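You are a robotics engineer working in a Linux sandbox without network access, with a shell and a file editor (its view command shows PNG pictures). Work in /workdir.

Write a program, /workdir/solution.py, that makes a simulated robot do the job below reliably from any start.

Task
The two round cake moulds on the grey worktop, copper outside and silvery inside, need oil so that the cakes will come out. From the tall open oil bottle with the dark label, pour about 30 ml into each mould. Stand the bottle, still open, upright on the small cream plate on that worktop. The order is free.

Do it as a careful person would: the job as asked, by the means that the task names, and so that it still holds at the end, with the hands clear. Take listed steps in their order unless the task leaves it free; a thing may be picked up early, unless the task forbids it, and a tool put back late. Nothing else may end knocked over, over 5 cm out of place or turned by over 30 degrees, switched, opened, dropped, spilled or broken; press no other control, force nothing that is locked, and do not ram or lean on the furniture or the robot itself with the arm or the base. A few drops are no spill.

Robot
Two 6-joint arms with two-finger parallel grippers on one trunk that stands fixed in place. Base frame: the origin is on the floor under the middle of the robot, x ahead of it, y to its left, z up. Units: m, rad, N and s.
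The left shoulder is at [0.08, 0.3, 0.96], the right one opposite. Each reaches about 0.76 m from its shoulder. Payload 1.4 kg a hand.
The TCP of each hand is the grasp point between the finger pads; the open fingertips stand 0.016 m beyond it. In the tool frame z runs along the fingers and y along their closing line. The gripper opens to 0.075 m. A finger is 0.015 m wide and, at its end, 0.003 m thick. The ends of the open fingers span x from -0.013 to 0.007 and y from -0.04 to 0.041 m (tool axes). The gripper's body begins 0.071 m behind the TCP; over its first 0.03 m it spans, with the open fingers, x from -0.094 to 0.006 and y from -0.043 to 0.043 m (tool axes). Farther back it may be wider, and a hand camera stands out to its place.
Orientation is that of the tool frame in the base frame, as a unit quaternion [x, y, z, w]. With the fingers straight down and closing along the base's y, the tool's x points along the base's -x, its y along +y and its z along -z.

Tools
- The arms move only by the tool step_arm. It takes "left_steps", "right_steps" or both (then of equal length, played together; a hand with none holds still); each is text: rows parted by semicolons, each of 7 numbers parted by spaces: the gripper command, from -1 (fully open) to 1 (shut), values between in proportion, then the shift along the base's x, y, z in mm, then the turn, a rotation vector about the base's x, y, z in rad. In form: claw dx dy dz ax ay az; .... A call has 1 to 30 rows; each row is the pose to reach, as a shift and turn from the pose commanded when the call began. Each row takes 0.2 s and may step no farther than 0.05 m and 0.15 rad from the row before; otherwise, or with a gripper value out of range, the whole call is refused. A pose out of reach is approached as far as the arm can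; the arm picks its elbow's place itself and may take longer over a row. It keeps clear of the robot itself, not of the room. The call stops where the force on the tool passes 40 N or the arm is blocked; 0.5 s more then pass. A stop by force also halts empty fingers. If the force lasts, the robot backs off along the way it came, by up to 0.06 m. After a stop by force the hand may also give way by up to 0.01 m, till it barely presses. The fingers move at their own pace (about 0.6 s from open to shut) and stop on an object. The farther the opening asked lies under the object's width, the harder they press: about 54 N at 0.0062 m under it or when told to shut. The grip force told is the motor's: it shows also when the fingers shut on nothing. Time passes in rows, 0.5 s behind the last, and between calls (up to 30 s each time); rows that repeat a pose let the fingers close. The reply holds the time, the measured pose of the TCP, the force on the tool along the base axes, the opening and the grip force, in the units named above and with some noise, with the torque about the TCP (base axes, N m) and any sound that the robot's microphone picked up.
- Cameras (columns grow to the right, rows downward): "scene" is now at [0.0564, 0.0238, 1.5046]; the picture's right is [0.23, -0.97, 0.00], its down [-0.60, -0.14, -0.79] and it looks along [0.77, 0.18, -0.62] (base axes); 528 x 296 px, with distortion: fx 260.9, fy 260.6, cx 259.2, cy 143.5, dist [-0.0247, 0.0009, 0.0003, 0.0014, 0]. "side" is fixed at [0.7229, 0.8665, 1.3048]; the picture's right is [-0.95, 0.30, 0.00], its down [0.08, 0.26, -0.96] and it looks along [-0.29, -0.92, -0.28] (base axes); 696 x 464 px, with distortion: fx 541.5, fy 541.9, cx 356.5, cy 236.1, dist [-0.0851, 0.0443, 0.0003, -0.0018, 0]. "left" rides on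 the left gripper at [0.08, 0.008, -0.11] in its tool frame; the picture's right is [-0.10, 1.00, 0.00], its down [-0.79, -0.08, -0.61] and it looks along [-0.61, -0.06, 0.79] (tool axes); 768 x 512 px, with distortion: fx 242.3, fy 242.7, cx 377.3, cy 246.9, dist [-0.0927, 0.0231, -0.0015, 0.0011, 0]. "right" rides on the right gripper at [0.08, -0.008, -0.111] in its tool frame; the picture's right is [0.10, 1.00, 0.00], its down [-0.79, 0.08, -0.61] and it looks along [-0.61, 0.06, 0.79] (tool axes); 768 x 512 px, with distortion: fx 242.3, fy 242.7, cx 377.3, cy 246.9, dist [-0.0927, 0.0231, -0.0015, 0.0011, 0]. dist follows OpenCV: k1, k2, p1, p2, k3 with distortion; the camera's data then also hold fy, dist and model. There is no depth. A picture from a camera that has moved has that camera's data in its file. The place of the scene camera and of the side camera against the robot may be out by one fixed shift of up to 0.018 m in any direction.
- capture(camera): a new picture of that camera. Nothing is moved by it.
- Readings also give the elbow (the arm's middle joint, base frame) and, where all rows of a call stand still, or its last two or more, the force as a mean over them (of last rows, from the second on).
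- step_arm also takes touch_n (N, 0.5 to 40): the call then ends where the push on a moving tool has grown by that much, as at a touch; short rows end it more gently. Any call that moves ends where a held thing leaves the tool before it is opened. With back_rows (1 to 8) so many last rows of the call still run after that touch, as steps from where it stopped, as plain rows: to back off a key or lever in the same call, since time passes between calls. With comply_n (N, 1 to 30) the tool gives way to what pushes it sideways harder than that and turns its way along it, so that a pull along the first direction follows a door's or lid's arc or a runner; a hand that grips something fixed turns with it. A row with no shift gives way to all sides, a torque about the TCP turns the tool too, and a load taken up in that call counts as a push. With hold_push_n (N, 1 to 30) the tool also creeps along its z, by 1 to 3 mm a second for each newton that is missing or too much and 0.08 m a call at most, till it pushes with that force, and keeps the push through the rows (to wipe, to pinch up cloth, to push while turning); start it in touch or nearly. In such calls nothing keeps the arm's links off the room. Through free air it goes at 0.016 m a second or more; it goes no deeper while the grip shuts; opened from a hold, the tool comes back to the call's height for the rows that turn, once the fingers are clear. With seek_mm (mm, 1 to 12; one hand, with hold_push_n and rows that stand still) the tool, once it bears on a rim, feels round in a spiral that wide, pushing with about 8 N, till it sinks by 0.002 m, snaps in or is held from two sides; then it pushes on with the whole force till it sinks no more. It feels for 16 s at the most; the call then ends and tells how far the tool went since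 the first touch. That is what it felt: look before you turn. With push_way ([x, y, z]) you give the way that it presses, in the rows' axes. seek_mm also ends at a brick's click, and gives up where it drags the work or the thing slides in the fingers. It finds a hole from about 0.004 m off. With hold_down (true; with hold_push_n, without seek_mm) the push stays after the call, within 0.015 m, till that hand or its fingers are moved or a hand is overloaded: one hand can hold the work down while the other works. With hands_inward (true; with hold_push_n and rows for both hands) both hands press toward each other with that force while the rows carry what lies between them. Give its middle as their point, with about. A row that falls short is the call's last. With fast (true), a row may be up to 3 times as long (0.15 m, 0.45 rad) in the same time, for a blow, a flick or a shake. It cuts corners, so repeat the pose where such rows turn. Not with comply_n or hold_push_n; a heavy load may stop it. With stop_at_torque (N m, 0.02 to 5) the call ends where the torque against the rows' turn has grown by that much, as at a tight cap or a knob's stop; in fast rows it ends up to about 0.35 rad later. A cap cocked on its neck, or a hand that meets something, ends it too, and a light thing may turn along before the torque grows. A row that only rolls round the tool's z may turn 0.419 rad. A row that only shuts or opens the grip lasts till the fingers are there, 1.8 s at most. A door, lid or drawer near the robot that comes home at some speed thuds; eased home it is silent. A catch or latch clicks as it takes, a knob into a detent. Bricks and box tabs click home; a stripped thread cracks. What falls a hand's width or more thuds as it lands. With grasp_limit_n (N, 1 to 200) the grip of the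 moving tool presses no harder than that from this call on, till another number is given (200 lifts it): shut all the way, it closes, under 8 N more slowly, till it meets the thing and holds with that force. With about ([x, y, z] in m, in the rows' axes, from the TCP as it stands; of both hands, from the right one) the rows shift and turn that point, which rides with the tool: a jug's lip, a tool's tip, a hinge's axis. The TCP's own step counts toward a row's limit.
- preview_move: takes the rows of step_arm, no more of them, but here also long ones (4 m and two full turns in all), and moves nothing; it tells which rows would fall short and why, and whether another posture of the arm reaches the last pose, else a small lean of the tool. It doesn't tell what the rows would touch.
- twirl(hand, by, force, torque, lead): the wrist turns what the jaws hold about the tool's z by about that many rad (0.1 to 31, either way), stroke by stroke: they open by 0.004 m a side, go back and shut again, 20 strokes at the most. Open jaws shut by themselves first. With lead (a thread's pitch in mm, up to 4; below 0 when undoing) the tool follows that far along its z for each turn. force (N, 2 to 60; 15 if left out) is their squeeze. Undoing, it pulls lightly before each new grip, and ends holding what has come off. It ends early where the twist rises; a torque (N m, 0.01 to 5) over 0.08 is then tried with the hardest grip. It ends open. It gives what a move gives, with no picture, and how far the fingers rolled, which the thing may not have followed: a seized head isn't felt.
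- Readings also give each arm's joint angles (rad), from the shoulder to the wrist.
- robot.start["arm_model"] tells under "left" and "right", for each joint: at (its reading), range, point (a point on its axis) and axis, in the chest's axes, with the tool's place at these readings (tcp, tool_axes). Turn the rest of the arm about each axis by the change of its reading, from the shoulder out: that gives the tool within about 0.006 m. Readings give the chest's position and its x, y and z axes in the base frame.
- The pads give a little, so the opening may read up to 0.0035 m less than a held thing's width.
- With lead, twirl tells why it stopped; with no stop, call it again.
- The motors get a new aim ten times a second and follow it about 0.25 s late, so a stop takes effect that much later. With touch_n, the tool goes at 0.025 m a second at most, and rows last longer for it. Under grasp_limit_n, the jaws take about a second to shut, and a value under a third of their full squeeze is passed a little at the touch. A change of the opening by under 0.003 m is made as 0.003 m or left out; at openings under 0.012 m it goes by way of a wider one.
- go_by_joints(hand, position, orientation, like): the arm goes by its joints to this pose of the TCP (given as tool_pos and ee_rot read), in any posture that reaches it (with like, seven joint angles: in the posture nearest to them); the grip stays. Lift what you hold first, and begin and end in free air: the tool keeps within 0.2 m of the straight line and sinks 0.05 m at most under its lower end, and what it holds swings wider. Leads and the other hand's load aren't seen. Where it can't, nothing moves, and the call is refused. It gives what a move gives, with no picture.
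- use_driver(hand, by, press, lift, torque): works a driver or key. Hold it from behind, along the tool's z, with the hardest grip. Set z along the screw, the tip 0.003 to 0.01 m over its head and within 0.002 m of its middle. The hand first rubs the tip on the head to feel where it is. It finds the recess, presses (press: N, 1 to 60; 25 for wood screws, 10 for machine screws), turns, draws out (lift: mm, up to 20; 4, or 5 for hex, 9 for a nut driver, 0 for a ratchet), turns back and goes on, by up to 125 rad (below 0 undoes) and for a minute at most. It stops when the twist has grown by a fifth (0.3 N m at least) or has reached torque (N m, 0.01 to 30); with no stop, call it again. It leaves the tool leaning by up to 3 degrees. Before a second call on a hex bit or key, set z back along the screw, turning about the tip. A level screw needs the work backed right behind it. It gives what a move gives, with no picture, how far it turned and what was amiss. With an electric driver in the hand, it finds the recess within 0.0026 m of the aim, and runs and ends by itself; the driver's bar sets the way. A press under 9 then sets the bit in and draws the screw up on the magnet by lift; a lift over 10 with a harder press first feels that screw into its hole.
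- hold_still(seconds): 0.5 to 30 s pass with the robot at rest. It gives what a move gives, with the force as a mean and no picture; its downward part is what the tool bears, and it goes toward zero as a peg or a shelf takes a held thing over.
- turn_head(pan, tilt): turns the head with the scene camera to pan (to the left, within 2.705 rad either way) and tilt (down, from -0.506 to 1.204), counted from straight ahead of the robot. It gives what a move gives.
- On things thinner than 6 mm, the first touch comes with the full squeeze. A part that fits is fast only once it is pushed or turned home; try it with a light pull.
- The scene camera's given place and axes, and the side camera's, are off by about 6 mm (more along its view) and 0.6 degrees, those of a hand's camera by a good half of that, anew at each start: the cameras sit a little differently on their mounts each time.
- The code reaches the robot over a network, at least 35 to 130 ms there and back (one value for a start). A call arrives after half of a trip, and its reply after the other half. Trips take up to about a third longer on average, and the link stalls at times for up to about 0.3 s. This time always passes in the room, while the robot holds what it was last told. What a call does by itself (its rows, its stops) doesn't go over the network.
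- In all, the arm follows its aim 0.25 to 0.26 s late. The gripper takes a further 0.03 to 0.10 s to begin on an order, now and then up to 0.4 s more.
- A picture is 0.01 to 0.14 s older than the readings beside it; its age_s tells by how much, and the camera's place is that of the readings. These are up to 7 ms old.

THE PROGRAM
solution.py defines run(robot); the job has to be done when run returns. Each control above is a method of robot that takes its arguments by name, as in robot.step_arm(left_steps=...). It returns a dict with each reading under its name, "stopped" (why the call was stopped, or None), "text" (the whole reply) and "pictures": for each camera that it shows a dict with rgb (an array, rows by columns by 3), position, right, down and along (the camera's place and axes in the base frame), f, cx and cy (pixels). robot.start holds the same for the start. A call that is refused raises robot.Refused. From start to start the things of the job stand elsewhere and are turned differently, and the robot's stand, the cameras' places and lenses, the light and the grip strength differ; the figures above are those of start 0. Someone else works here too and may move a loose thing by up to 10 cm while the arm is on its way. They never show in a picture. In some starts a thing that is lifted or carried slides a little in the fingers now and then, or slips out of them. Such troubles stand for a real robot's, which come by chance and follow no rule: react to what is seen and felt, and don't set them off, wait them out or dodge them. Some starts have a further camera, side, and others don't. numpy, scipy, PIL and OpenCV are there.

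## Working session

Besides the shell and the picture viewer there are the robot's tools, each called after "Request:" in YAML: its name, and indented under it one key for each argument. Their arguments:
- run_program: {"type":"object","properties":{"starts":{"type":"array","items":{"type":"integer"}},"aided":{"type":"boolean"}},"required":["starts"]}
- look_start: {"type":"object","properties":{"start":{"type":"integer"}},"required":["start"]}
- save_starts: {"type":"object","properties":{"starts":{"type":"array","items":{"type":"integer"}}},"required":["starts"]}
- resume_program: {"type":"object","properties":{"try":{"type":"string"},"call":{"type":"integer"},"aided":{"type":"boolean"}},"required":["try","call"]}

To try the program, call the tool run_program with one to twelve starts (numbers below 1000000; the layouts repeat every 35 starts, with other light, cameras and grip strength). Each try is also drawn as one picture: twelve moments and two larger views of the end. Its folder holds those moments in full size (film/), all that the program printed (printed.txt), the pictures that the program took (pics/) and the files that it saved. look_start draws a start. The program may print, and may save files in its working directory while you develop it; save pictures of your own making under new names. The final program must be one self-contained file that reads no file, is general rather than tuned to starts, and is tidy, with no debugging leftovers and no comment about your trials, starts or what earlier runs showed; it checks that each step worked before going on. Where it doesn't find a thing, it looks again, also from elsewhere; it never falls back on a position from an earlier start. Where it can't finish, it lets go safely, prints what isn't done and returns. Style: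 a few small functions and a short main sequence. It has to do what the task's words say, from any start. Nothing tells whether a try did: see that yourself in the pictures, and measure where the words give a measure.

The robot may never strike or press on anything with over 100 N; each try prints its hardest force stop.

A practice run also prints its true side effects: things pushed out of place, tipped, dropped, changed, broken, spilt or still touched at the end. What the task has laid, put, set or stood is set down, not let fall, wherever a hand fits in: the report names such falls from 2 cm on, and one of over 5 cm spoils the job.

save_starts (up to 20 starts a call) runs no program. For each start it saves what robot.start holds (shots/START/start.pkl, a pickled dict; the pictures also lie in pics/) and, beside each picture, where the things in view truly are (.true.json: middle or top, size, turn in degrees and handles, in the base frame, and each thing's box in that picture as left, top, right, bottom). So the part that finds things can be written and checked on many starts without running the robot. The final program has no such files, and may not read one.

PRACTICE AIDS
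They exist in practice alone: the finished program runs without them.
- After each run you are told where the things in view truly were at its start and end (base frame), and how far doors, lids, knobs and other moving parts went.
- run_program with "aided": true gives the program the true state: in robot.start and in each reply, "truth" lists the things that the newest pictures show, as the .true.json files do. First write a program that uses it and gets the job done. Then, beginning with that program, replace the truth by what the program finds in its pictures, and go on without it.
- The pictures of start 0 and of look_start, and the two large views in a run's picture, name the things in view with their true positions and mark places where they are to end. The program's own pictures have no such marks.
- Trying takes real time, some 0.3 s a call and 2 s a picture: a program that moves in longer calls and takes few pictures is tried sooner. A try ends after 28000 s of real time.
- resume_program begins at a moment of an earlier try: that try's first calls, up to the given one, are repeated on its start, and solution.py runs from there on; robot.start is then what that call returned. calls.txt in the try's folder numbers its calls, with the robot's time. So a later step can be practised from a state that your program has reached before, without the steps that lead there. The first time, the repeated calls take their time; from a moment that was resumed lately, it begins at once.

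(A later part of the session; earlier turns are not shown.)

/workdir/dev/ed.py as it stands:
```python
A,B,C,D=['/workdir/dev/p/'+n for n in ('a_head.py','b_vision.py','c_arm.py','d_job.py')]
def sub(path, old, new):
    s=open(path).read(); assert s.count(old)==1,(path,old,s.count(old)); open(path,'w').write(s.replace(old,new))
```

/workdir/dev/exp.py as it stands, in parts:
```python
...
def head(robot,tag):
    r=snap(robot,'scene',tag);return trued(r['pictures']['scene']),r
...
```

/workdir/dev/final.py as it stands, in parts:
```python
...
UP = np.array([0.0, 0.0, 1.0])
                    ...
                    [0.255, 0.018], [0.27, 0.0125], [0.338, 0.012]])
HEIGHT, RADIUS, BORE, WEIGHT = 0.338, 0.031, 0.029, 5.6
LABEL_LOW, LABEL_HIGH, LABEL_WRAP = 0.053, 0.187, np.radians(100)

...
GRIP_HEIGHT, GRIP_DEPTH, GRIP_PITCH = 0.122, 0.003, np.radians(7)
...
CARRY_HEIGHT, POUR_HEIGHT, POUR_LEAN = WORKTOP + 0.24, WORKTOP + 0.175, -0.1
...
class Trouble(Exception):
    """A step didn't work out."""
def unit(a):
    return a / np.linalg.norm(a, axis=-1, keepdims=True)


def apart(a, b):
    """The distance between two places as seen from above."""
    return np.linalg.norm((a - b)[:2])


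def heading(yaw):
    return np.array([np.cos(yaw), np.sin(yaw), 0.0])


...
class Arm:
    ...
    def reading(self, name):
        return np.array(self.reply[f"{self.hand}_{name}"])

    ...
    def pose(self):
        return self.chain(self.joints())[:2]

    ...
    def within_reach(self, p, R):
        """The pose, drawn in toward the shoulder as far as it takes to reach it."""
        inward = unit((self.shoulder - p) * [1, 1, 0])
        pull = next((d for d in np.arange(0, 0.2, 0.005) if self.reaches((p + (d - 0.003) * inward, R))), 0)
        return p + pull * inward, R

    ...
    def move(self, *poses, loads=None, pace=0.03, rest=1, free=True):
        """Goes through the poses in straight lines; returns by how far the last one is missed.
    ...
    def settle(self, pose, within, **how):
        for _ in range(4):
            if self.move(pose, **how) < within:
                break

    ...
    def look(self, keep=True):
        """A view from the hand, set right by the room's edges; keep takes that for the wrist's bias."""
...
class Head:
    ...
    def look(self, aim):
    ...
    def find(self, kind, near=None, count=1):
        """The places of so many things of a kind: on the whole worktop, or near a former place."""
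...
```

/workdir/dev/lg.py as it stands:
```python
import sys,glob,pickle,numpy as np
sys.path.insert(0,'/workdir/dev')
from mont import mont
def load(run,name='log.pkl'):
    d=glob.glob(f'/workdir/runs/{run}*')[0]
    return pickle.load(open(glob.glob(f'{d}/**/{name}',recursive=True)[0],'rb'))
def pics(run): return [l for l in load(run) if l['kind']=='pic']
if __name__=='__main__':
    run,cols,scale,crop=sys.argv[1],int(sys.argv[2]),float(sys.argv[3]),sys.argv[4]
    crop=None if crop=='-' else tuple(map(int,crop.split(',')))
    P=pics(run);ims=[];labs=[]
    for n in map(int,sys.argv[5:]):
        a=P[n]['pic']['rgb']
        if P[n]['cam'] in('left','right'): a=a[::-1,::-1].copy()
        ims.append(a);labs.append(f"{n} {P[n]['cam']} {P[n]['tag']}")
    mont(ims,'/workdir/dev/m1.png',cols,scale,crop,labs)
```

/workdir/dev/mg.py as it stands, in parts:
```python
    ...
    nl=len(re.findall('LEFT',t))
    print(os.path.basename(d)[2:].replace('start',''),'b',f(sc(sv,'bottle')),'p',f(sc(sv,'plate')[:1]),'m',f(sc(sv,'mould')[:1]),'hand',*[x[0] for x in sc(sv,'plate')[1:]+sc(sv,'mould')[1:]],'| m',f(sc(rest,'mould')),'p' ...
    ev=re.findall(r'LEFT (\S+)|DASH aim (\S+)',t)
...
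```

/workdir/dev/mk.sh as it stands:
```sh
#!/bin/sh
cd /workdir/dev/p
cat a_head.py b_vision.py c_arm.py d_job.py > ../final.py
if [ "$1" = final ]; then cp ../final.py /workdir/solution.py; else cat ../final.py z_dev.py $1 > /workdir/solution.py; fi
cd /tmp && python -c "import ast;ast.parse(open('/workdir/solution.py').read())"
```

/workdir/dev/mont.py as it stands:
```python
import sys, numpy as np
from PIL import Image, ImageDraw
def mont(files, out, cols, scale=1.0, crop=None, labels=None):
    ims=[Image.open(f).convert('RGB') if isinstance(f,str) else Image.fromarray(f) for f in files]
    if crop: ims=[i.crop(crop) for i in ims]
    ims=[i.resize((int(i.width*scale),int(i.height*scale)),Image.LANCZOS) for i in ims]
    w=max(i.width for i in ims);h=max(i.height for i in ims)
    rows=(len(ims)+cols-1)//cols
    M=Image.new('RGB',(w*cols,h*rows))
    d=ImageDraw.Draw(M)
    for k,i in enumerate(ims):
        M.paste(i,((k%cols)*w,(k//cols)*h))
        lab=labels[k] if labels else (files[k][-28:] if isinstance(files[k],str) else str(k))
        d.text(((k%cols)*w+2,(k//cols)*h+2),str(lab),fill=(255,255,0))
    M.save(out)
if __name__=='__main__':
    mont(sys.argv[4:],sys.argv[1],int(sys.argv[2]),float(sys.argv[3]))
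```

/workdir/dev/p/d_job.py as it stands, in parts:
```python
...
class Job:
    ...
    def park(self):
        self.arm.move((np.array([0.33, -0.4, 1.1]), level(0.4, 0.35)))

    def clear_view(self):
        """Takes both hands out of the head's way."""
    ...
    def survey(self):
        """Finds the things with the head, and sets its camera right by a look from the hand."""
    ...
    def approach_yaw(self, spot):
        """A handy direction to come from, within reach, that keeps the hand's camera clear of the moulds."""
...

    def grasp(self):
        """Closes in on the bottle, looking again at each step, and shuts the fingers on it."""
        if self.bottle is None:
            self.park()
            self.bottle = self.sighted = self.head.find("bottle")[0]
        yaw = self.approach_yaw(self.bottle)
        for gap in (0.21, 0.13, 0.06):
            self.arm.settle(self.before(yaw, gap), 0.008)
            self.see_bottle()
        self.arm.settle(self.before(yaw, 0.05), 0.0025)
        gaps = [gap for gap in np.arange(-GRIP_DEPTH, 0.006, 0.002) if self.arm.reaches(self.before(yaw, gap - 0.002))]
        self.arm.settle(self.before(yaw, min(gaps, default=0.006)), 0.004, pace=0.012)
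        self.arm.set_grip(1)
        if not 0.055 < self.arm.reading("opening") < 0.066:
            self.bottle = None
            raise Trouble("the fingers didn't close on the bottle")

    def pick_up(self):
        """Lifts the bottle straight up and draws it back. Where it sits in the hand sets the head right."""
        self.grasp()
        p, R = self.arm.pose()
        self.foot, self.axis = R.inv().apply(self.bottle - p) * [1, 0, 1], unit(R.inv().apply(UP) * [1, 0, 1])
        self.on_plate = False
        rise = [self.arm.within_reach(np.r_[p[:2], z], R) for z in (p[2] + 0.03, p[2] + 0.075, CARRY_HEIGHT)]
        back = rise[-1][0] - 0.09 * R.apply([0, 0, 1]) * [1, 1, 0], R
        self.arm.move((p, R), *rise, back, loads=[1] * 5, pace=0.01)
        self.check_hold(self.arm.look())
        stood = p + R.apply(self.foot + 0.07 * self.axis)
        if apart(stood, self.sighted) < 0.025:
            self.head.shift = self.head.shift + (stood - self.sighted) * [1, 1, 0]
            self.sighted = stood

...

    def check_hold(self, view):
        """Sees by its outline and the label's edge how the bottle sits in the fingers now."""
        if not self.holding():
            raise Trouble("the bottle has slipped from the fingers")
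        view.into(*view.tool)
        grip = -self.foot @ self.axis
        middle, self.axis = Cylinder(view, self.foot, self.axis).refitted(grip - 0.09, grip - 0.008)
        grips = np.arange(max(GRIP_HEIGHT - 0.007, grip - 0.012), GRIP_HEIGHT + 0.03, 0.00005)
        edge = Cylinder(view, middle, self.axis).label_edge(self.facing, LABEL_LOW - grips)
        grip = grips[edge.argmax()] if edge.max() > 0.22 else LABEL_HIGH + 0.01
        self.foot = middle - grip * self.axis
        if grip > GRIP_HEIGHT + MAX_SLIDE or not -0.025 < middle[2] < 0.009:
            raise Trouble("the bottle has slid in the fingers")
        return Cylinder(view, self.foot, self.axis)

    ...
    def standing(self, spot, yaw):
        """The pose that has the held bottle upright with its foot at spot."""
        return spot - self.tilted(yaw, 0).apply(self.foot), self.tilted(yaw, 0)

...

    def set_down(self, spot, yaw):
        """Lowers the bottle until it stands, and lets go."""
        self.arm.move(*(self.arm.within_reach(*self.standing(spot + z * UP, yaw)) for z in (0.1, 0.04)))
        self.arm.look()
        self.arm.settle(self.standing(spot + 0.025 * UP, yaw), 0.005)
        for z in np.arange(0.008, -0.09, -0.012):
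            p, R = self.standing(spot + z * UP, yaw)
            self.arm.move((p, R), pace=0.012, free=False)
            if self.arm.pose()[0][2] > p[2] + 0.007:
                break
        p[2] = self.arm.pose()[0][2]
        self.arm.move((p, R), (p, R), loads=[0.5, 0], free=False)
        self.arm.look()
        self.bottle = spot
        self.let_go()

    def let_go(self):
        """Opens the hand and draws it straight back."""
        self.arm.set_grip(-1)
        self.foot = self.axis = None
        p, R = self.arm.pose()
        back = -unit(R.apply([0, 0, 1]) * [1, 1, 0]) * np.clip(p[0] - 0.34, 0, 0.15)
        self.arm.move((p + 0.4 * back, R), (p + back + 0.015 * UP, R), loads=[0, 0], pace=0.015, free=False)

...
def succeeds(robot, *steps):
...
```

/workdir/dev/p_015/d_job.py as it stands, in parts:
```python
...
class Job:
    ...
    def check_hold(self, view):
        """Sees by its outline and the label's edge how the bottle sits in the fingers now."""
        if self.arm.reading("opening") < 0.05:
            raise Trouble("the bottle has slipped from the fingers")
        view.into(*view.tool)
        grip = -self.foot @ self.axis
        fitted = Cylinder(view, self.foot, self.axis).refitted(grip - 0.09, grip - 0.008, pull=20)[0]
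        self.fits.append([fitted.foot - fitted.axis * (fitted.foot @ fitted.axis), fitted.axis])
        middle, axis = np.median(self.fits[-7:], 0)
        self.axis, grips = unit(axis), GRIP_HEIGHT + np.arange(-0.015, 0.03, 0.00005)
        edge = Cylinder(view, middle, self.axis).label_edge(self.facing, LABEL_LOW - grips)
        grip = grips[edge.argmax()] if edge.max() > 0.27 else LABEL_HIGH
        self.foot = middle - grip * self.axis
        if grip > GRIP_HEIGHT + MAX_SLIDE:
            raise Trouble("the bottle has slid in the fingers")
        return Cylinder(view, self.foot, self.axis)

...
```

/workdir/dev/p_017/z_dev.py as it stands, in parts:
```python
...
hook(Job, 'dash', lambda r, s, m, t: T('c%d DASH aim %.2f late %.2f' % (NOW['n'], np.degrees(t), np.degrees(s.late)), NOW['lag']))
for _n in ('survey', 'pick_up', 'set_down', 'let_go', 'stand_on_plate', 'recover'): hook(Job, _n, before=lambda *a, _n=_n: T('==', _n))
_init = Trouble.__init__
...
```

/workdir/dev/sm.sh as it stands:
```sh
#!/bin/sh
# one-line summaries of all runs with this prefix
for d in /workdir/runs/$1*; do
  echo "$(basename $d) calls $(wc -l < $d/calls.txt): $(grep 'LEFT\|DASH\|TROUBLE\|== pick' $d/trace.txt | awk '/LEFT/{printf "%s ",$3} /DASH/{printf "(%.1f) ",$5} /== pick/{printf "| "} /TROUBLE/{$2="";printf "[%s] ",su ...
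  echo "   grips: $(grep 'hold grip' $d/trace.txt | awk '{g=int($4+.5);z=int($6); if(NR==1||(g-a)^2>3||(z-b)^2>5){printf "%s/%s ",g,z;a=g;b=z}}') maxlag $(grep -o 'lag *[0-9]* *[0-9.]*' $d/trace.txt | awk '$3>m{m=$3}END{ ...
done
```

View /workdir/runs/020_start1075/film.png

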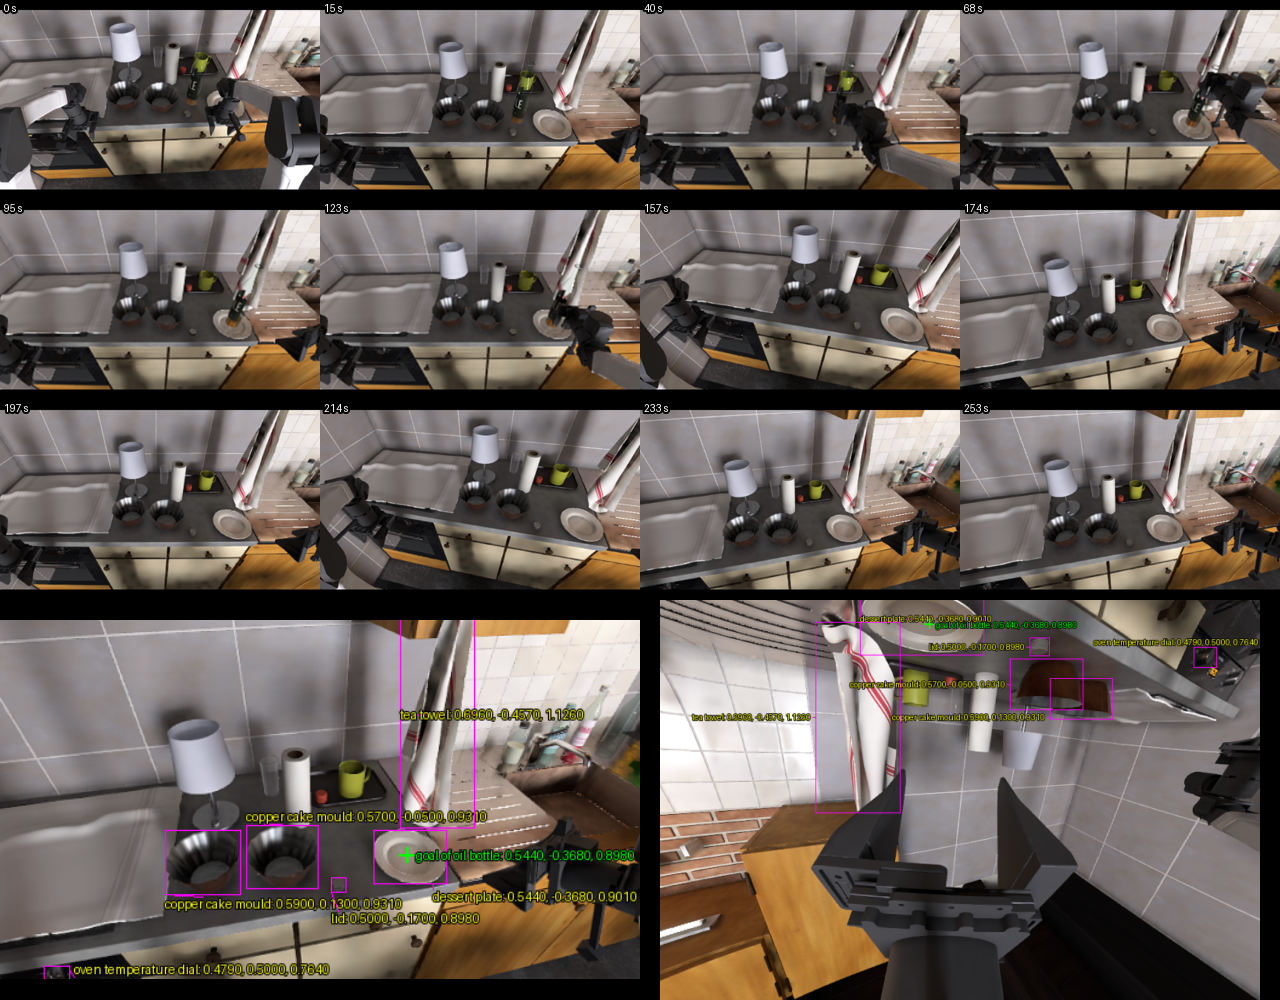

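```bash
cd /workdir && python dev/lg.py 020_start1075 3 0.66 - 8 10 11 16 17 18; python - <<'E'
import sys,glob,os,numpy as np
sys.path.insert(0,'/workdir/dev')
from lg import load
np.set_printoptions(precision=3,suppress=True,linewidth=200)
L=load('020_start1075')
for i in (19,20,22,24,47,48,50):
    l=L[i]
    if l['kind']=='step_arm':
        r=l['r'];print(i+1,r['time_s'],r['stopped'],r['right_tool_pos'],r['right_wrist_force'],r['right_opening'],r['right_grasp_force'],[k for k in r if 'sound' in k or 'heard' in k])
print(L[48]['kw']['right_steps'].replace(';','\n'))
E
```

```text
20 53.5 None [0.5842, -0.2097, 1.0076] [0.2, 0.8, 1.9] 0.0607 56.7 []
21 58.9 None [0.4959, -0.2209, 1.1231] [-3.3, -0.5, -6.3] 0.0567 55.4 []
23 63.3 None [0.462, -0.4664, 1.1995] [0.2, -0.6, -2.7] 0.0567 55.7 []
25 66.7 None [0.5534, -0.3609, 1.1299] [-2.4, 0.5, -2.8] 0.0525 55.3 []
48 127.8 None [0.5579, -0.3751, 1.0142] [0.4, 0.7, 2.0] 0.0596 55.9 []
49 133.2 None [0.4714, -0.3644, 1.1621] [-2.2, 1.0, 2.6] 0.0212 56.4 []
51 135.7 None [0.4728, -0.3657, 1.1554] [0.1, 0.7, 0.1] 0.075 0.0 []
1.00000 1.58535 0.51199 5.71108 -0.00160 -0.01849 0.00283
1.00000 3.16483 0.94280 12.39947 -0.00319 -0.03843 0.00487
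1.00000 4.63423 1.39418 19.12062 -0.00478 -0.05837 0.00695
1.00000 5.99292 1.86599 25.87245 -0.00638 -0.07830 0.00907
1.00000 8.30298 1.48112 68.48980 -0.01880 -0.15080 0.00931
1.00000 7.64456 1.59082 76.26974 -0.01884 -0.15103 0.00931
1.00000 6.97742 1.70197 84.03122 -0.01888 -0.15125 0.00931
1.00000 6.30240 1.81443 91.77392 -0.01891 -0.15145 0.00931
1.00000 5.27645 1.98536 103.35207 -0.01896 -0.15172 0.00931
1.00000 4.23761 2.15843 114.88711 -0.01900 -0.15197 0.00931
1.00000 3.18793 2.33332 126.37869 -0.01904 -0.15218 0.00931
1.00000 2.12969 2.50963 137.82687 -0.01907 -0.15236 0.00932
1.00000 1.17967 2.66790 148.00952 -0.01909 -0.15249 0.00932
1.00000 0.22570 2.82684 158.15794 -0.01911 -0.15260 0.00932
1.00000 -0.73087 2.98621 168.27249 -0.01912 -0.15269 0.00932
1.00000 -1.68894 3.14583 178.35346 -0.01913 -0.15275 0.00932
1.00000 -25.33132 5.61016 158.69310 -0.01312 -0.11513 0.00925
1.00000 -47.29242 7.79602 157.12930 -0.01335 -0.11362 0.00931
1.00000 -69.28963 9.99075 155.62693 -0.01364 -0.11210 0.00937
1.00000 -91.32449 12.19607 154.17946 -0.01400 -0.11054 0.00946
1.00000 -91.32449 12.19607 154.17946 -0.01400 -0.11054 0.00946
1.00000 -91.32449 12.19607 154.17946 -0.01400 -0.11054 0.00946
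1.00000 -84.34175 10.86504 139.73523 -0.00697 -0.07457 0.00932
```

View /workdir/dev/m1.png

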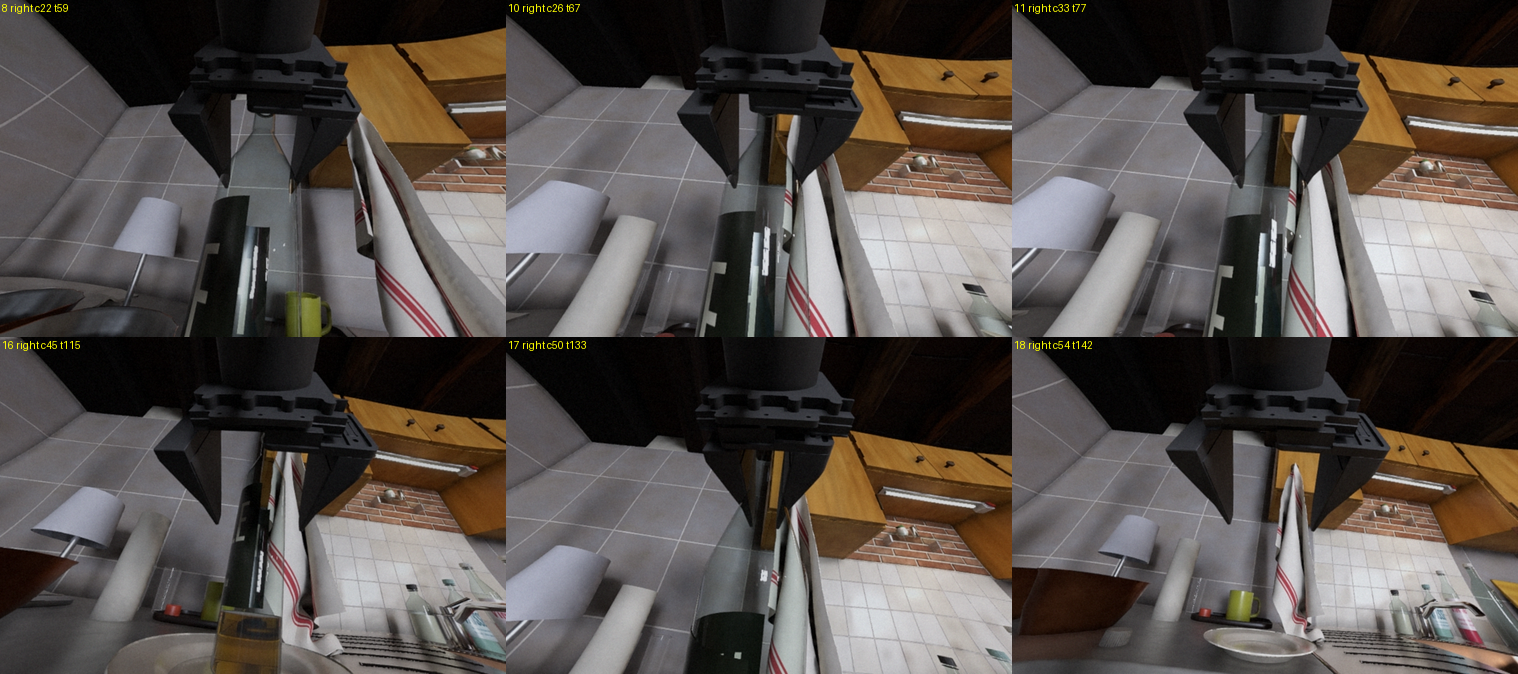

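```bash
cd /workdir && cp -r dev/p dev/p_020 && python - <<'E'
exec(open('/workdir/dev/ed.py').read())
s=open(D).read()
a=s.index('    def pick_up(self):');b=s.index('    def check_hold(self, view):')
s=s[:a]+'''    def lift(self, yaw):
        """Lifts the bottle straight up, seeing to its hold on the way. One that slips is stood down again."""
        p, R = self.arm.pose()
        try:
            for z in (p[2] + 0.055, CARRY_HEIGHT):
                above = self.arm.within_reach(np.r_[p[:2], z], R)
                self.arm.move(self.arm.pose(), above, loads=[0.85] * 2, pace=0.012, free=False)
                self.check_hold(self.arm.look())
        except Trouble:
            if self.holding():
                self.lower(self.bottle, yaw)
            raise
        self.arm.move((above[0] - 0.09 * heading(yaw), R), loads=[1])

    def pick_up(self):
        """Takes the bottle. Where it sits in the hand tells where it stood, which sets the head right."""
        if self.bottle is None:
            self.park()
            self.bottle = self.sighted = self.head.find("bottle")[0]
        yaw = self.approach_yaw(self.bottle)
        self.grasp(yaw)
        p, R = self.arm.pose()
        self.foot, self.axis = R.inv().apply(self.bottle - p) * [1, 0, 1], unit(R.inv().apply(UP) * [1, 0, 1])
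        self.on_plate = False
        self.lift(yaw)
        stood = p + R.apply(self.foot + 0.07 * self.axis)
        if apart(stood, self.sighted) < 0.025:
            self.head.shift = self.head.shift + (stood - self.sighted) * [1, 1, 0]
            self.sighted = stood

    def holding(self):
        """Whether the fingers have the bottle, if only by its neck."""
        return self.foot is not None and self.arm.reading("opening") > 0.015

'''+s[b:]
open(D,'w').write(s)
sub(D,'''    def grasp(self):
        """Closes in on the bottle, looking again at each step, and shuts the fingers on it."""
        if self.bottle is None:
            self.park()
            self.bottle = self.sighted = self.head.find("bottle")[0]
        yaw = self.approach_yaw(self.bottle)
''','''    def grasp(self, yaw):
        """Closes in on the bottle, looking again at each step, and shuts the fingers on it."""
''')
sub(D,'''        if not self.holding():
            raise Trouble("the bottle has slipped from the fingers")
''','''        if self.arm.reading("opening") < 0.05:
            self.foot = -NECK * self.axis
            raise Trouble("the bottle has slipped")
''')
sub(D,"else LABEL_HIGH + 0.01","else SHOULDER")
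sub(A,"HEIGHT, RADIUS, BORE, WEIGHT = 0.338, 0.031, 0.029, 5.6\n","HEIGHT, NECK, SHOULDER, RADIUS, BORE, WEIGHT = 0.338, 0.28, 0.22, 0.031, 0.029, 5.6\n")
s=open(D).read()
a=s.index('    def set_down(self');b=s.index('    def let_go(self')
s=s[:a]+'''    def set_down(self, spot, yaw):
        """Brings the bottle close over spot and stands it there."""
        self.arm.move(*(self.arm.within_reach(*self.standing(spot + z * UP, yaw)) for z in (0.1, 0.04)))
        self.arm.look()
        self.arm.settle(self.arm.within_reach(*self.standing(spot + 0.025 * UP, yaw)), 0.005)
        self.lower(spot, yaw)

    def lower(self, spot, yaw):
        """Lowers the bottle until the hand no longer follows, eases it onto its foot and lets go."""
        p, R = self.standing(spot, yaw)
        for z in np.arange(self.arm.pose()[0][2] - 0.015, spot[2] + GRIP_HEIGHT - 0.05, -0.012):
            self.arm.move(self.arm.within_reach(np.r_[p[:2], z], R), pace=0.012, free=False)
            if self.arm.pose()[0][2] > z + 0.007:
                break
        rest = self.arm.within_reach(self.arm.pose()[0], R)
        self.arm.move(rest, rest, loads=[0.5, 0], free=False)
        self.arm.look()
        self.bottle = spot
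        self.let_go()

'''+s[b:]
open(D,'w').write(s)
sub('/workdir/dev/p/z_dev.py',"'set_down', 'let_go'","'lower', 'let_go'")
E
sed -i 's/min(st),min(lab),min(a for a,b in oil)/min(st),min(lab),min([a for a,b in oil]+[9])/; s/'"'merr',np.mean(e('mould'),0).round(0),"'//' dev/mg.py
sh dev/mk.sh
```

```text
(no output)
```

Request:
run_program:
  starts: [1075,1001,11]
  aided: true

```text
start 1075: the program ran to its end; ended at 212 s after 115 calls; force stops 0; side effects: none; picture: runs/021_start1075/film.png
truly, at the start (base frame, m): oil bottle middle [0.583, -0.208, 1.059], turned 178.0 degrees; copper cake mould middle [0.59, 0.13, 0.931], turned -90.0 degrees; copper cake mould middle [0.57, -0.05, 0.931], turned -90.0 degrees; dessert plate middle [0.545, -0.368, 0.901], turned 160.0 degrees; lid middle [0.5, -0.17, 0.898], turned -90.0 degrees; hob four zone key middle [0.504, 0.49, 0.896], slid to -0.0 (shut 0.0, open 0.002); oven temperature dial middle [0.479, 0.5, 0.764], turned to 0.0 degrees (shut 0.0, open 260.0); hob three zone key middle [0.504, 0.53, 0.896], slid to -0.0 (shut 0.0, open 0.002); utensil drawer middle [0.656, -0.261, 0.753], slid to 0.0 (shut 0.0, open 0.359); hob two zone key middle [0.504, 0.57, 0.896], slid to -0.0 (shut 0.0, open 0.002); cutlery drawer middle [0.656, 0.142, 0.753], slid to 0.0 (shut 0.0, open 0.359); hob one zone key middle [0.504, 0.61, 0.896], slid to -0.0 (shut 0.0, open 0.002); lamp button middle [0.765, 0.125, 0.908], slid to -0.0 (shut 0.0, open 0.004); tea towel middle [0.696, -0.457, 1.126], its own corners [[0.659, -0.503, 0.891], [0.601, -0.503, 0.951], [0.693, -0.453, 1.495], [0.661, -0.391, 1.111]], 8% lying open; kitchen roll middle [0.75, -0.115, 1.002], turned -90.0 degrees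; bottle stopper middle [0.825, -0.2, 0.909], turned -90.0 degrees
truly, at the end (base frame, m): oil bottle middle [0.542, -0.364, 1.064], turned 163.0 degrees; copper cake mould middle [0.59, 0.13, 0.931], turned -90.0 degrees; copper cake mould middle [0.57, -0.05, 0.931], turned -90.0 degrees; dessert plate middle [0.545, -0.368, 0.901], turned 160.0 degrees; hob four zone key middle [0.504, 0.49, 0.896], slid to -0.0 (shut 0.0, open 0.002); hob three zone key middle [0.504, 0.53, 0.896], slid to -0.0 (shut 0.0, open 0.002); hob two zone key middle [0.504, 0.57, 0.896], slid to -0.0 (shut 0.0, open 0.002); hob one zone key middle [0.504, 0.61, 0.896], slid to -0.0 (shut 0.0, open 0.002); oven temperature dial middle [0.479, 0.5, 0.764], turned to 0.0 degrees (shut 0.0, open 260.0); lid middle [0.5, -0.17, 0.898], turned -90.0 degrees; tea towel middle [0.696, -0.457, 1.126], its own corners [[0.659, -0.503, 0.891], [0.601, -0.503, 0.951], [0.693, -0.453, 1.495], [0.661, -0.391, 1.111]], 8% lying open
truly, parts that move: hob four zone key slides from 0 (shut) to 2 (open) mm: -0 at the start, -0 to -0 on the way, -0 at the end; oven temperature dial turns from 0 (shut) to 260 (open) degrees: 0 at the start, 0 to 0 on the way, 0 at the end; hob three zone key slides from 0 (shut) to 2 (open) mm: -0 at the start, -0 to -0 on the way, -0 at the end; utensil drawer slides from 0 (shut) to 359 (open) mm: 0 at the start, 0 to 0 on the way, 0 at the end; hob two zone key slides from 0 (shut) to 2 (open) mm: -0 at the start, -0 to -0 on the way, -0 at the end; cutlery drawer slides from 0 (shut) to 359 (open) mm: 0 at the start, 0 to 0 on the way, 0 at the end; hob one zone key slides from 0 (shut) to 2 (open) mm: -0 at the start, -0 to -0 on the way, -0 at the end; lamp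 button slides from 0 (shut) to 4 (open) mm: -0 at the start, -0 to -0 on the way, -0 at the end
Done. The moulds got 30.1 and 28.0 ml.

start 1001: the program ran to its end; ended at 203 s after 109 calls; force stops 0; side effects: none; picture: runs/021_start1001/film.png
truly, at the start (base frame, m): oil bottle middle [0.685, -0.136, 1.059], turned -176.0 degrees; copper cake mould middle [0.69, 0.18, 0.931], turned -90.0 degrees; copper cake mould middle [0.67, 0.0, 0.931], turned -90.0 degrees; dessert plate middle [0.666, -0.316, 0.901], turned -34.0 degrees; lid middle [0.6, -0.12, 0.898], turned -90.0 degrees; hob four zone key middle [0.604, 0.54, 0.896], slid to -0.0 (shut 0.0, open 0.002); oven temperature dial middle [0.579, 0.55, 0.764], turned to 0.0 degrees (shut 0.0, open 260.0); hob three zone key middle [0.604, 0.58, 0.896], slid to -0.0 (shut 0.0, open 0.002); hob two zone key middle [0.604, 0.62, 0.896], slid to -0.0 (shut 0.0, open 0.002); utensil drawer middle [0.756, -0.211, 0.753], slid to 0.0 (shut 0.0, open 0.359); cutlery drawer middle [0.756, 0.192, 0.753], slid to 0.0 (shut 0.0, open 0.359); hob one zone key middle [0.604, 0.66, 0.896], slid to -0.0 (shut 0.0, open 0.002)
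truly, at the end (base frame, m): oil bottle middle [0.668, -0.312, 1.064], turned 171.0 degrees; copper cake mould middle [0.69, 0.18, 0.931], turned -90.0 degrees; copper cake mould middle [0.67, 0.0, 0.931], turned -90.0 degrees; dessert plate middle [0.666, -0.316, 0.901], turned -34.0 degrees; hob four zone key middle [0.604, 0.54, 0.896], slid to -0.0 (shut 0.0, open 0.002); hob three zone key middle [0.604, 0.58, 0.896], slid to -0.0 (shut 0.0, open 0.002); hob two zone key middle [0.604, 0.62, 0.896], slid to -0.0 (shut 0.0, open 0.002); oven temperature dial middle [0.579, 0.55, 0.764], turned to 0.0 degrees (shut 0.0, open 260.0); hob one zone key middle [0.604, 0.66, 0.896], slid to -0.0 (shut 0.0, open 0.002); lid middle [0.6, -0.12, 0.898], turned -90.0 degrees
truly, parts that move: hob four zone key slides from 0 (shut) to 2 (open) mm: -0 at the start, -0 to -0 on the way, -0 at the end; oven temperature dial turns from 0 (shut) to 260 (open) degrees: 0 at the start, 0 to 0 on the way, 0 at the end; hob three zone key slides from 0 (shut) to 2 (open) mm: -0 at the start, -0 to -0 on the way, -0 at the end; hob two zone key slides from 0 (shut) to 2 (open) mm: -0 at the start, -0 to -0 on the way, -0 at the end; utensil drawer slides from 0 (shut) to 359 (open) mm: 0 at the start, 0 to 0 on the way, 0 at the end; cutlery drawer slides from 0 (shut) to 359 (open) mm: 0 at the start, 0 to 0 on the way, 0 at the end; hob one zone key slides from 0 (shut) to 2 (open) mm: -0 at the start, -0 to -0 on the way, -0 at the end; lamp button slides from 0 (shut) to 4 (open) mm: -0 at the start, -0 to -0 on the way, -0 at the end
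Done. The moulds got 31.0 and 29.9 ml.

start 11: the program ran to its end; ended at 207 s after 103 calls; force stops 0; side effects: none; picture: runs/021_start11/film.png
truly, at the start (base frame, m): oil bottle middle [0.769, -0.092, 1.059], turned 2.0 degrees; copper cake mould middle [0.69, 0.23, 0.931], turned -90.0 degrees; copper cake mould middle [0.67, 0.05, 0.931], turned -90.0 degrees; dessert plate middle [0.621, -0.202, 0.901], turned 176.0 degrees; lid middle [0.6, -0.07, 0.898], turned -90.0 degrees; hob four zone key middle [0.604, 0.59, 0.896], slid to -0.0 (shut 0.0, open 0.002); oven temperature dial middle [0.579, 0.6, 0.764], turned to 0.0 degrees (shut 0.0, open 260.0); cutlery drawer middle [0.756, 0.242, 0.753], slid to 0.0 (shut 0.0, open 0.359); hob three zone key middle [0.604, 0.63, 0.896], slid to -0.0 (shut 0.0, open 0.002); utensil drawer middle [0.756, -0.161, 0.753], slid to 0.0 (shut 0.0, open 0.359); hob two zone key middle [0.604, 0.67, 0.896], slid to -0.0 (shut 0.0, open 0.002)
truly, at the end (base frame, m): oil bottle middle [0.625, -0.202, 1.064], turned -2.0 degrees; copper cake mould middle [0.69, 0.23, 0.931], turned -90.0 degrees; copper cake mould middle [0.67, 0.05, 0.931], turned -90.0 degrees; dessert plate middle [0.621, -0.202, 0.901], turned 176.0 degrees; hob four zone key middle [0.604, 0.59, 0.896], slid to -0.0 (shut 0.0, open 0.002); hob three zone key middle [0.604, 0.63, 0.896], slid to -0.0 (shut 0.0, open 0.002); oven temperature dial middle [0.579, 0.6, 0.764], turned to 0.0 degrees (shut 0.0, open 260.0); hob two zone key middle [0.604, 0.67, 0.896], slid to -0.0 (shut 0.0, open 0.002)
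truly, parts that move: hob four zone key slides from 0 (shut) to 2 (open) mm: -0 at the start, -0 to -0 on the way, -0 at the end; oven temperature dial turns from 0 (shut) to 260 (open) degrees: 0 at the start, 0 to 0 on the way, 0 at the end; cutlery drawer slides from 0 (shut) to 359 (open) mm: 0 at the start, 0 to 0 on the way, 0 at the end; hob three zone key slides from 0 (shut) to 2 (open) mm: -0 at the start, -0 to -0 on the way, -0 at the end; utensil drawer slides from 0 (shut) to 359 (open) mm: 0 at the start, 0 to 0 on the way, 0 at the end; hob two zone key slides from 0 (shut) to 2 (open) mm: -0 at the start, -0 to -0 on the way, -0 at the end; lamp button slides from 0 (shut) to 4 (open) mm: -0 at the start, -0 to -0 on the way, -0 at the end
Done. The moulds got 30.8 and 32.8 ml.
```

```bash
cd /workdir; sh dev/sm.sh 021
```

```text
021_start1001 calls 109: | 153.0 (94.8) 144.0 (95.8) 130.9 (95.5) 127.6 (95.6) 121.9 122.2 (97.4) 106.1 (97.8) 92.3 
   grips: 124/-2 125/-5  maxlag 9.6
021_start1075 calls 115: | 127.2 (96.3) 118.0 (97.3) 102.1 (96.3) 97.1 97.1 (98.2) 77.0 (97.9) 72.0 (97.8) 69.1 
   grips: 121/0 119/0 118/-3  maxlag 8.8
021_start11 calls 103: | 156.0 (94.6) 146.0 (95.5) 136.6 (95.8) 125.2 125.4 (96.9) 108.2 (97.1) 92.6 
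   grips: 124/2 122/2  maxlag 10.8
```

```bash
cd /workdir && sed -n '/== pick_up/,/LEFT/p' runs/021_start11/trace.txt | grep 'move r [01]\.\|move r 1\|hold\|look pic 8\|look pic 9' | cut -c1-165; sed -n '/== lower/,/== let_go/p' runs/021_start11/trace.txt | cut -c1-165; cat dev/p/e1.py; cat > dev/p/e2.py <<'E'
def experiment(robot):
    job = Job(robot)
    job.clear_view(); job.survey()
    for i in range(5):
        if not succeeds(robot, job.pick_up, job.put_back):
            succeeds(robot, job.recover)
    succeeds(robot, job.park)
E
sh dev/mk.sh e2.py
```

```text
  64.9 c25 move r 0.85 0.755 -0.094 1.073 err [ -2.3  -1.  -18.1] [-1.   3.   0.2] dq [-0.1  0.4  0.5  2.3 -0.2 -0. ] lag 62 10.3 op 61.1
  64.9 c26 look pic 8 bias [-2.2 -1.2  1.1]  ([0.75, -0.099, 1.092], 4, [0.921, 1.264])
  64.9    hold grip 124.1 z 2.2 y 0.5 pitch 6.5 roll -0.2
  69.0 c27 move r 0.85 0.731 -0.101 1.130 err [ -0.8  -0.9 -22.3] [-1.2  3.5  0.4] dq [-0.2  0.9  0.1  2.7 -0.6 -0.1] lag 64 10.8 op 61.1
  69.0 c28 look pic 9 bias [-2.1 -1.2  1.2]  ([0.728, -0.105, 1.149], 4, [0.978, 1.321])
  69.0    hold grip 122.1 z 2.4 y 0.5 pitch 6.5 roll -0.2
  71.7 c29 move r 1 0.642 -0.114 1.130 err [ -5.5   0.4 -14.5] [-0.5  2.1  0.2] dq [ 0.2 -0.5  2.   0.7  0.   0.3] lag 59 10.3 op 61.1
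  75.3 c30 move r 1 0.639 -0.162 1.130 err [1.7 0.9 1.6] [ 0.3 -0.5  0.1] dq [-0.   0.3 -0.5 -0.3 -0.1  0.1] lag 39  6.8 op 61.1
  75.3    hold grip 122.3 z 2.5 y -0.2 pitch 6.5 roll -0.4
  78.2 c32 move r 1 0.640 -0.162 1.130 err [-0.5  0.6 -2.9] [-0.2  0.5  0.2] dq [ 0.  -0.1  0.3  0.4 -0.2  0.1] lag 44  7.8 op 61.1
  78.2    hold grip 122.1 z 1.6 y -0.2 pitch 7.0 roll -0.8
 180.5 == lower
 182.2 c93 move r 1 0.626 -0.199 1.027 err [0.7 0.7 0.1] [-0.1 -0.1  0. ] dq [ 0.1  0.2 -0.2 -0.1  0.1 -0.1] lag 46  8.4 op 61.1
 184.1 c94 move r 1 0.626 -0.199 1.015 err [1.6 1.  6.1] [ 0.3 -1.2 -0. ] dq [ 0.1 -0.1 -0.2 -0.9  0.1  0. ] lag 39  7.3 op 61.1
 185.8 c95 move r 1 0.626 -0.199 1.003 err [ 3.8  0.5 17.5] [ 0.6 -3.1 -0. ] dq [-0.  -0.5 -0.5 -2.2 -0.  -0.1] lag 28  5.3 op 61.1
 188.5 c96 move r 0 0.630 -0.199 1.020 err [ 1.4  0.5 -1.2] [ 0.1 -0.7  0. ] dq [ 0.   0.5  0.3 -1.4 -0.  -0.1] lag  8  1.5 op 61.1
 188.5 c97 look pic 36 bias [-2.6 -1.2  1.3]  ([0.627, -0.202, 1.064], 1, [0.895, 1.234])
 188.5 == let_go
def experiment(robot):
    job = Job(robot); job.clear_view(); job.survey(); job.pick_up()
    m = Mould(job.moulds[0].place + [0, -0.15, 0]); m.place[0] = 0.56
    job.head.find = lambda kind, near: [near]
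    V = [job.oil_left(m)]
    try:
        for w in (12, 5, 20, 2, 12, 20):
            t = tilt_to_pour(V[-1], w); job.dash(m, t); job.left -= w; m.oil = 1; V.append(job.oil_left(m))
            print('%.2f/%d:%.1f>%.1f' % (np.degrees(t), w, V[-2], V[-1]), end=' ')
            if V[-1] < 68: break
    except Trouble as e: print(e)
    print('total %.1f' % (V[0] - V[-1]))
```

```bash
cd /workdir && cat > dev/t31.py <<'E'
import sys,glob,os,numpy as np
sys.path.insert(0,'/workdir/dev')
from lg import load
for d in sorted(glob.glob('/workdir/runs/*')):
    run=os.path.basename(d)
    try: L=load(run)
    except Exception as e: continue
    for i,l in enumerate(L):
        r=l.get('r') or {}
        if r.get('stopped'): print(run,i+1,len(l['kw'].get('right_steps','').split(';')),r['stopped'][:230],r['right_tool_pos'],r['right_opening'])
E
python dev/t31.py | head -20
```

```text
Traceback (most recent call last):
  File "/workdir/dev/t31.py", line 10, in <module>
    if r.get('stopped'): print(run,i+1,len(l['kw'].get('right_steps','').split(';')),r['stopped'][:230],r['right_tool_pos'],r['right_opening'])
                                           ~^^^^^^
KeyError: 'kw'
```

Request:
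run_program:
  starts: [1075,32]
  aided: true

```text
start 1075: the program ran to its end; ended at 313 s after 124 calls; force stops 0; side effects: none; picture: runs/022_start1075/film.png
truly, at the start (base frame, m): oil bottle middle [0.583, -0.208, 1.059], turned 178.0 degrees; copper cake mould middle [0.59, 0.13, 0.931], turned -90.0 degrees; copper cake mould middle [0.57, -0.05, 0.931], turned -90.0 degrees; dessert plate middle [0.545, -0.368, 0.901], turned 160.0 degrees; lid middle [0.5, -0.17, 0.898], turned -90.0 degrees; hob four zone key middle [0.504, 0.49, 0.896], slid to -0.0 (shut 0.0, open 0.002); oven temperature dial middle [0.479, 0.5, 0.764], turned to 0.0 degrees (shut 0.0, open 260.0); hob three zone key middle [0.504, 0.53, 0.896], slid to -0.0 (shut 0.0, open 0.002); utensil drawer middle [0.656, -0.261, 0.753], slid to 0.0 (shut 0.0, open 0.359); hob two zone key middle [0.504, 0.57, 0.896], slid to -0.0 (shut 0.0, open 0.002); cutlery drawer middle [0.656, 0.142, 0.753], slid to 0.0 (shut 0.0, open 0.359); hob one zone key middle [0.504, 0.61, 0.896], slid to -0.0 (shut 0.0, open 0.002); lamp button middle [0.765, 0.125, 0.908], slid to -0.0 (shut 0.0, open 0.004); tea towel middle [0.696, -0.457, 1.126], its own corners [[0.659, -0.503, 0.891], [0.601, -0.503, 0.951], [0.693, -0.453, 1.495], [0.661, -0.391, 1.111]], 8% lying open; kitchen roll middle [0.75, -0.115, 1.002], turned -90.0 degrees; bottle stopper middle [0.825, -0.2, 0.909], turned -90.0 degrees
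truly, at the end (base frame, m): oil bottle middle [0.594, -0.207, 1.059], turned 171.0 degrees; copper cake mould middle [0.59, 0.13, 0.931], turned -90.0 degrees; copper cake mould middle [0.57, -0.05, 0.931], turned -90.0 degrees; dessert plate middle [0.545, -0.368, 0.901], turned 160.0 degrees; hob four zone key middle [0.504, 0.49, 0.896], slid to -0.0 (shut 0.0, open 0.002); hob three zone key middle [0.504, 0.53, 0.896], slid to -0.0 (shut 0.0, open 0.002); hob two zone key middle [0.504, 0.57, 0.896], slid to -0.0 (shut 0.0, open 0.002); hob one zone key middle [0.504, 0.61, 0.896], slid to -0.0 (shut 0.0, open 0.002); oven temperature dial middle [0.479, 0.5, 0.764], turned to 0.0 degrees (shut 0.0, open 260.0); lid middle [0.5, -0.17, 0.898], turned -90.0 degrees; tea towel middle [0.696, -0.457, 1.126], its own corners [[0.659, -0.503, 0.891], [0.601, -0.503, 0.951], [0.693, -0.453, 1.495], [0.661, -0.391, 1.111]], 8% lying open
truly, parts that move: hob four zone key slides from 0 (shut) to 2 (open) mm: -0 at the start, -0 to -0 on the way, -0 at the end; oven temperature dial turns from 0 (shut) to 260 (open) degrees: 0 at the start, 0 to 0 on the way, 0 at the end; hob three zone key slides from 0 (shut) to 2 (open) mm: -0 at the start, -0 to -0 on the way, -0 at the end; utensil drawer slides from 0 (shut) to 359 (open) mm: 0 at the start, 0 to 0 on the way, 0 at the end; hob two zone key slides from 0 (shut) to 2 (open) mm: -0 at the start, -0 to -0 on the way, -0 at the end; cutlery drawer slides from 0 (shut) to 359 (open) mm: 0 at the start, 0 to 0 on the way, 0 at the end; hob one zone key slides from 0 (shut) to 2 (open) mm: -0 at the start, -0 to -0 on the way, -0 at the end; lamp button slides from 0 (shut) to 4 (open) mm: -0 at the start, -0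 to -0 on the way, -0 at the end
Trouble: the bottle has slid in the fingers.
Trouble: the bottle has slid in the fingers.

start 32: the program ran to its end; ended at 356 s after 148 calls; force stops 0; side effects: none; picture: runs/022_start32/film.png
truly, at the start (base frame, m): oil bottle middle [0.703, 0.009, 1.059], turned -43.0 degrees; copper cake mould middle [0.64, 0.33, 0.931], turned -90.0 degrees; copper cake mould middle [0.62, 0.15, 0.931], turned -90.0 degrees; dessert plate middle [0.588, -0.173, 0.901], turned 149.0 degrees; lid middle [0.55, 0.03, 0.898], turned -90.0 degrees; cutlery drawer middle [0.706, 0.342, 0.753], slid to 0.0 (shut 0.0, open 0.359); utensil drawer middle [0.706, -0.061, 0.753], slid to 0.0 (shut 0.0, open 0.359); lamp button middle [0.815, 0.325, 0.908], slid to -0.0 (shut 0.0, open 0.004); tea towel middle [0.746, -0.257, 1.126], its own corners [[0.709, -0.303, 0.891], [0.651, -0.303, 0.951], [0.743, -0.253, 1.495], [0.711, -0.191, 1.111]], 8% lying open; oven temperature dial middle [0.529, 0.7, 0.764], turned to 0.0 degrees (shut 0.0, open 260.0)
truly, at the end (base frame, m): oil bottle middle [0.575, -0.182, 1.064], turned -36.0 degrees; copper cake mould middle [0.64, 0.33, 0.931], turned -90.0 degrees; copper cake mould middle [0.62, 0.15, 0.931], turned -90.0 degrees; dessert plate middle [0.588, -0.173, 0.901], turned 149.0 degrees; oven temperature dial middle [0.529, 0.7, 0.764], turned to 0.0 degrees (shut 0.0, open 260.0); tea towel middle [0.746, -0.257, 1.126], its own corners [[0.709, -0.303, 0.891], [0.651, -0.303, 0.951], [0.743, -0.253, 1.495], [0.711, -0.191, 1.111]], 8% lying open
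truly, parts that move: cutlery drawer slides from 0 (shut) to 359 (open) mm: 0 at the start, 0 to 0 on the way, 0 at the end; utensil drawer slides from 0 (shut) to 359 (open) mm: 0 at the start, 0 to 0 on the way, 0 at the end; lamp button slides from 0 (shut) to 4 (open) mm: -0 at the start, -0 to -0 on the way, -0 at the end; oven temperature dial turns from 0 (shut) to 260 (open) degrees: 0 at the start, 0 to 0 on the way, 0 at the end
Trouble: the right arm was stopped: stopped in row 4 (right hand): the arm was blocked; the commanded pose is now the measured one.
```

```bash
cd /workdir; sh dev/sm.sh 022
```

```text
022_start1075 calls 124: | [57.5  the bottle has slid in the fingers] | | | | [294.2  the bottle has slid in the fingers] 
   grips: 122/1 124/0 121/0  maxlag 9.4
022_start32 calls 148: | | [133.8  the right arm was stopped: stopped in row 4 (right hand): the a] | | | 
   grips: 119/-3 125/-1 121/0 126/0 119/-1 124/-1  maxlag 10.8
```

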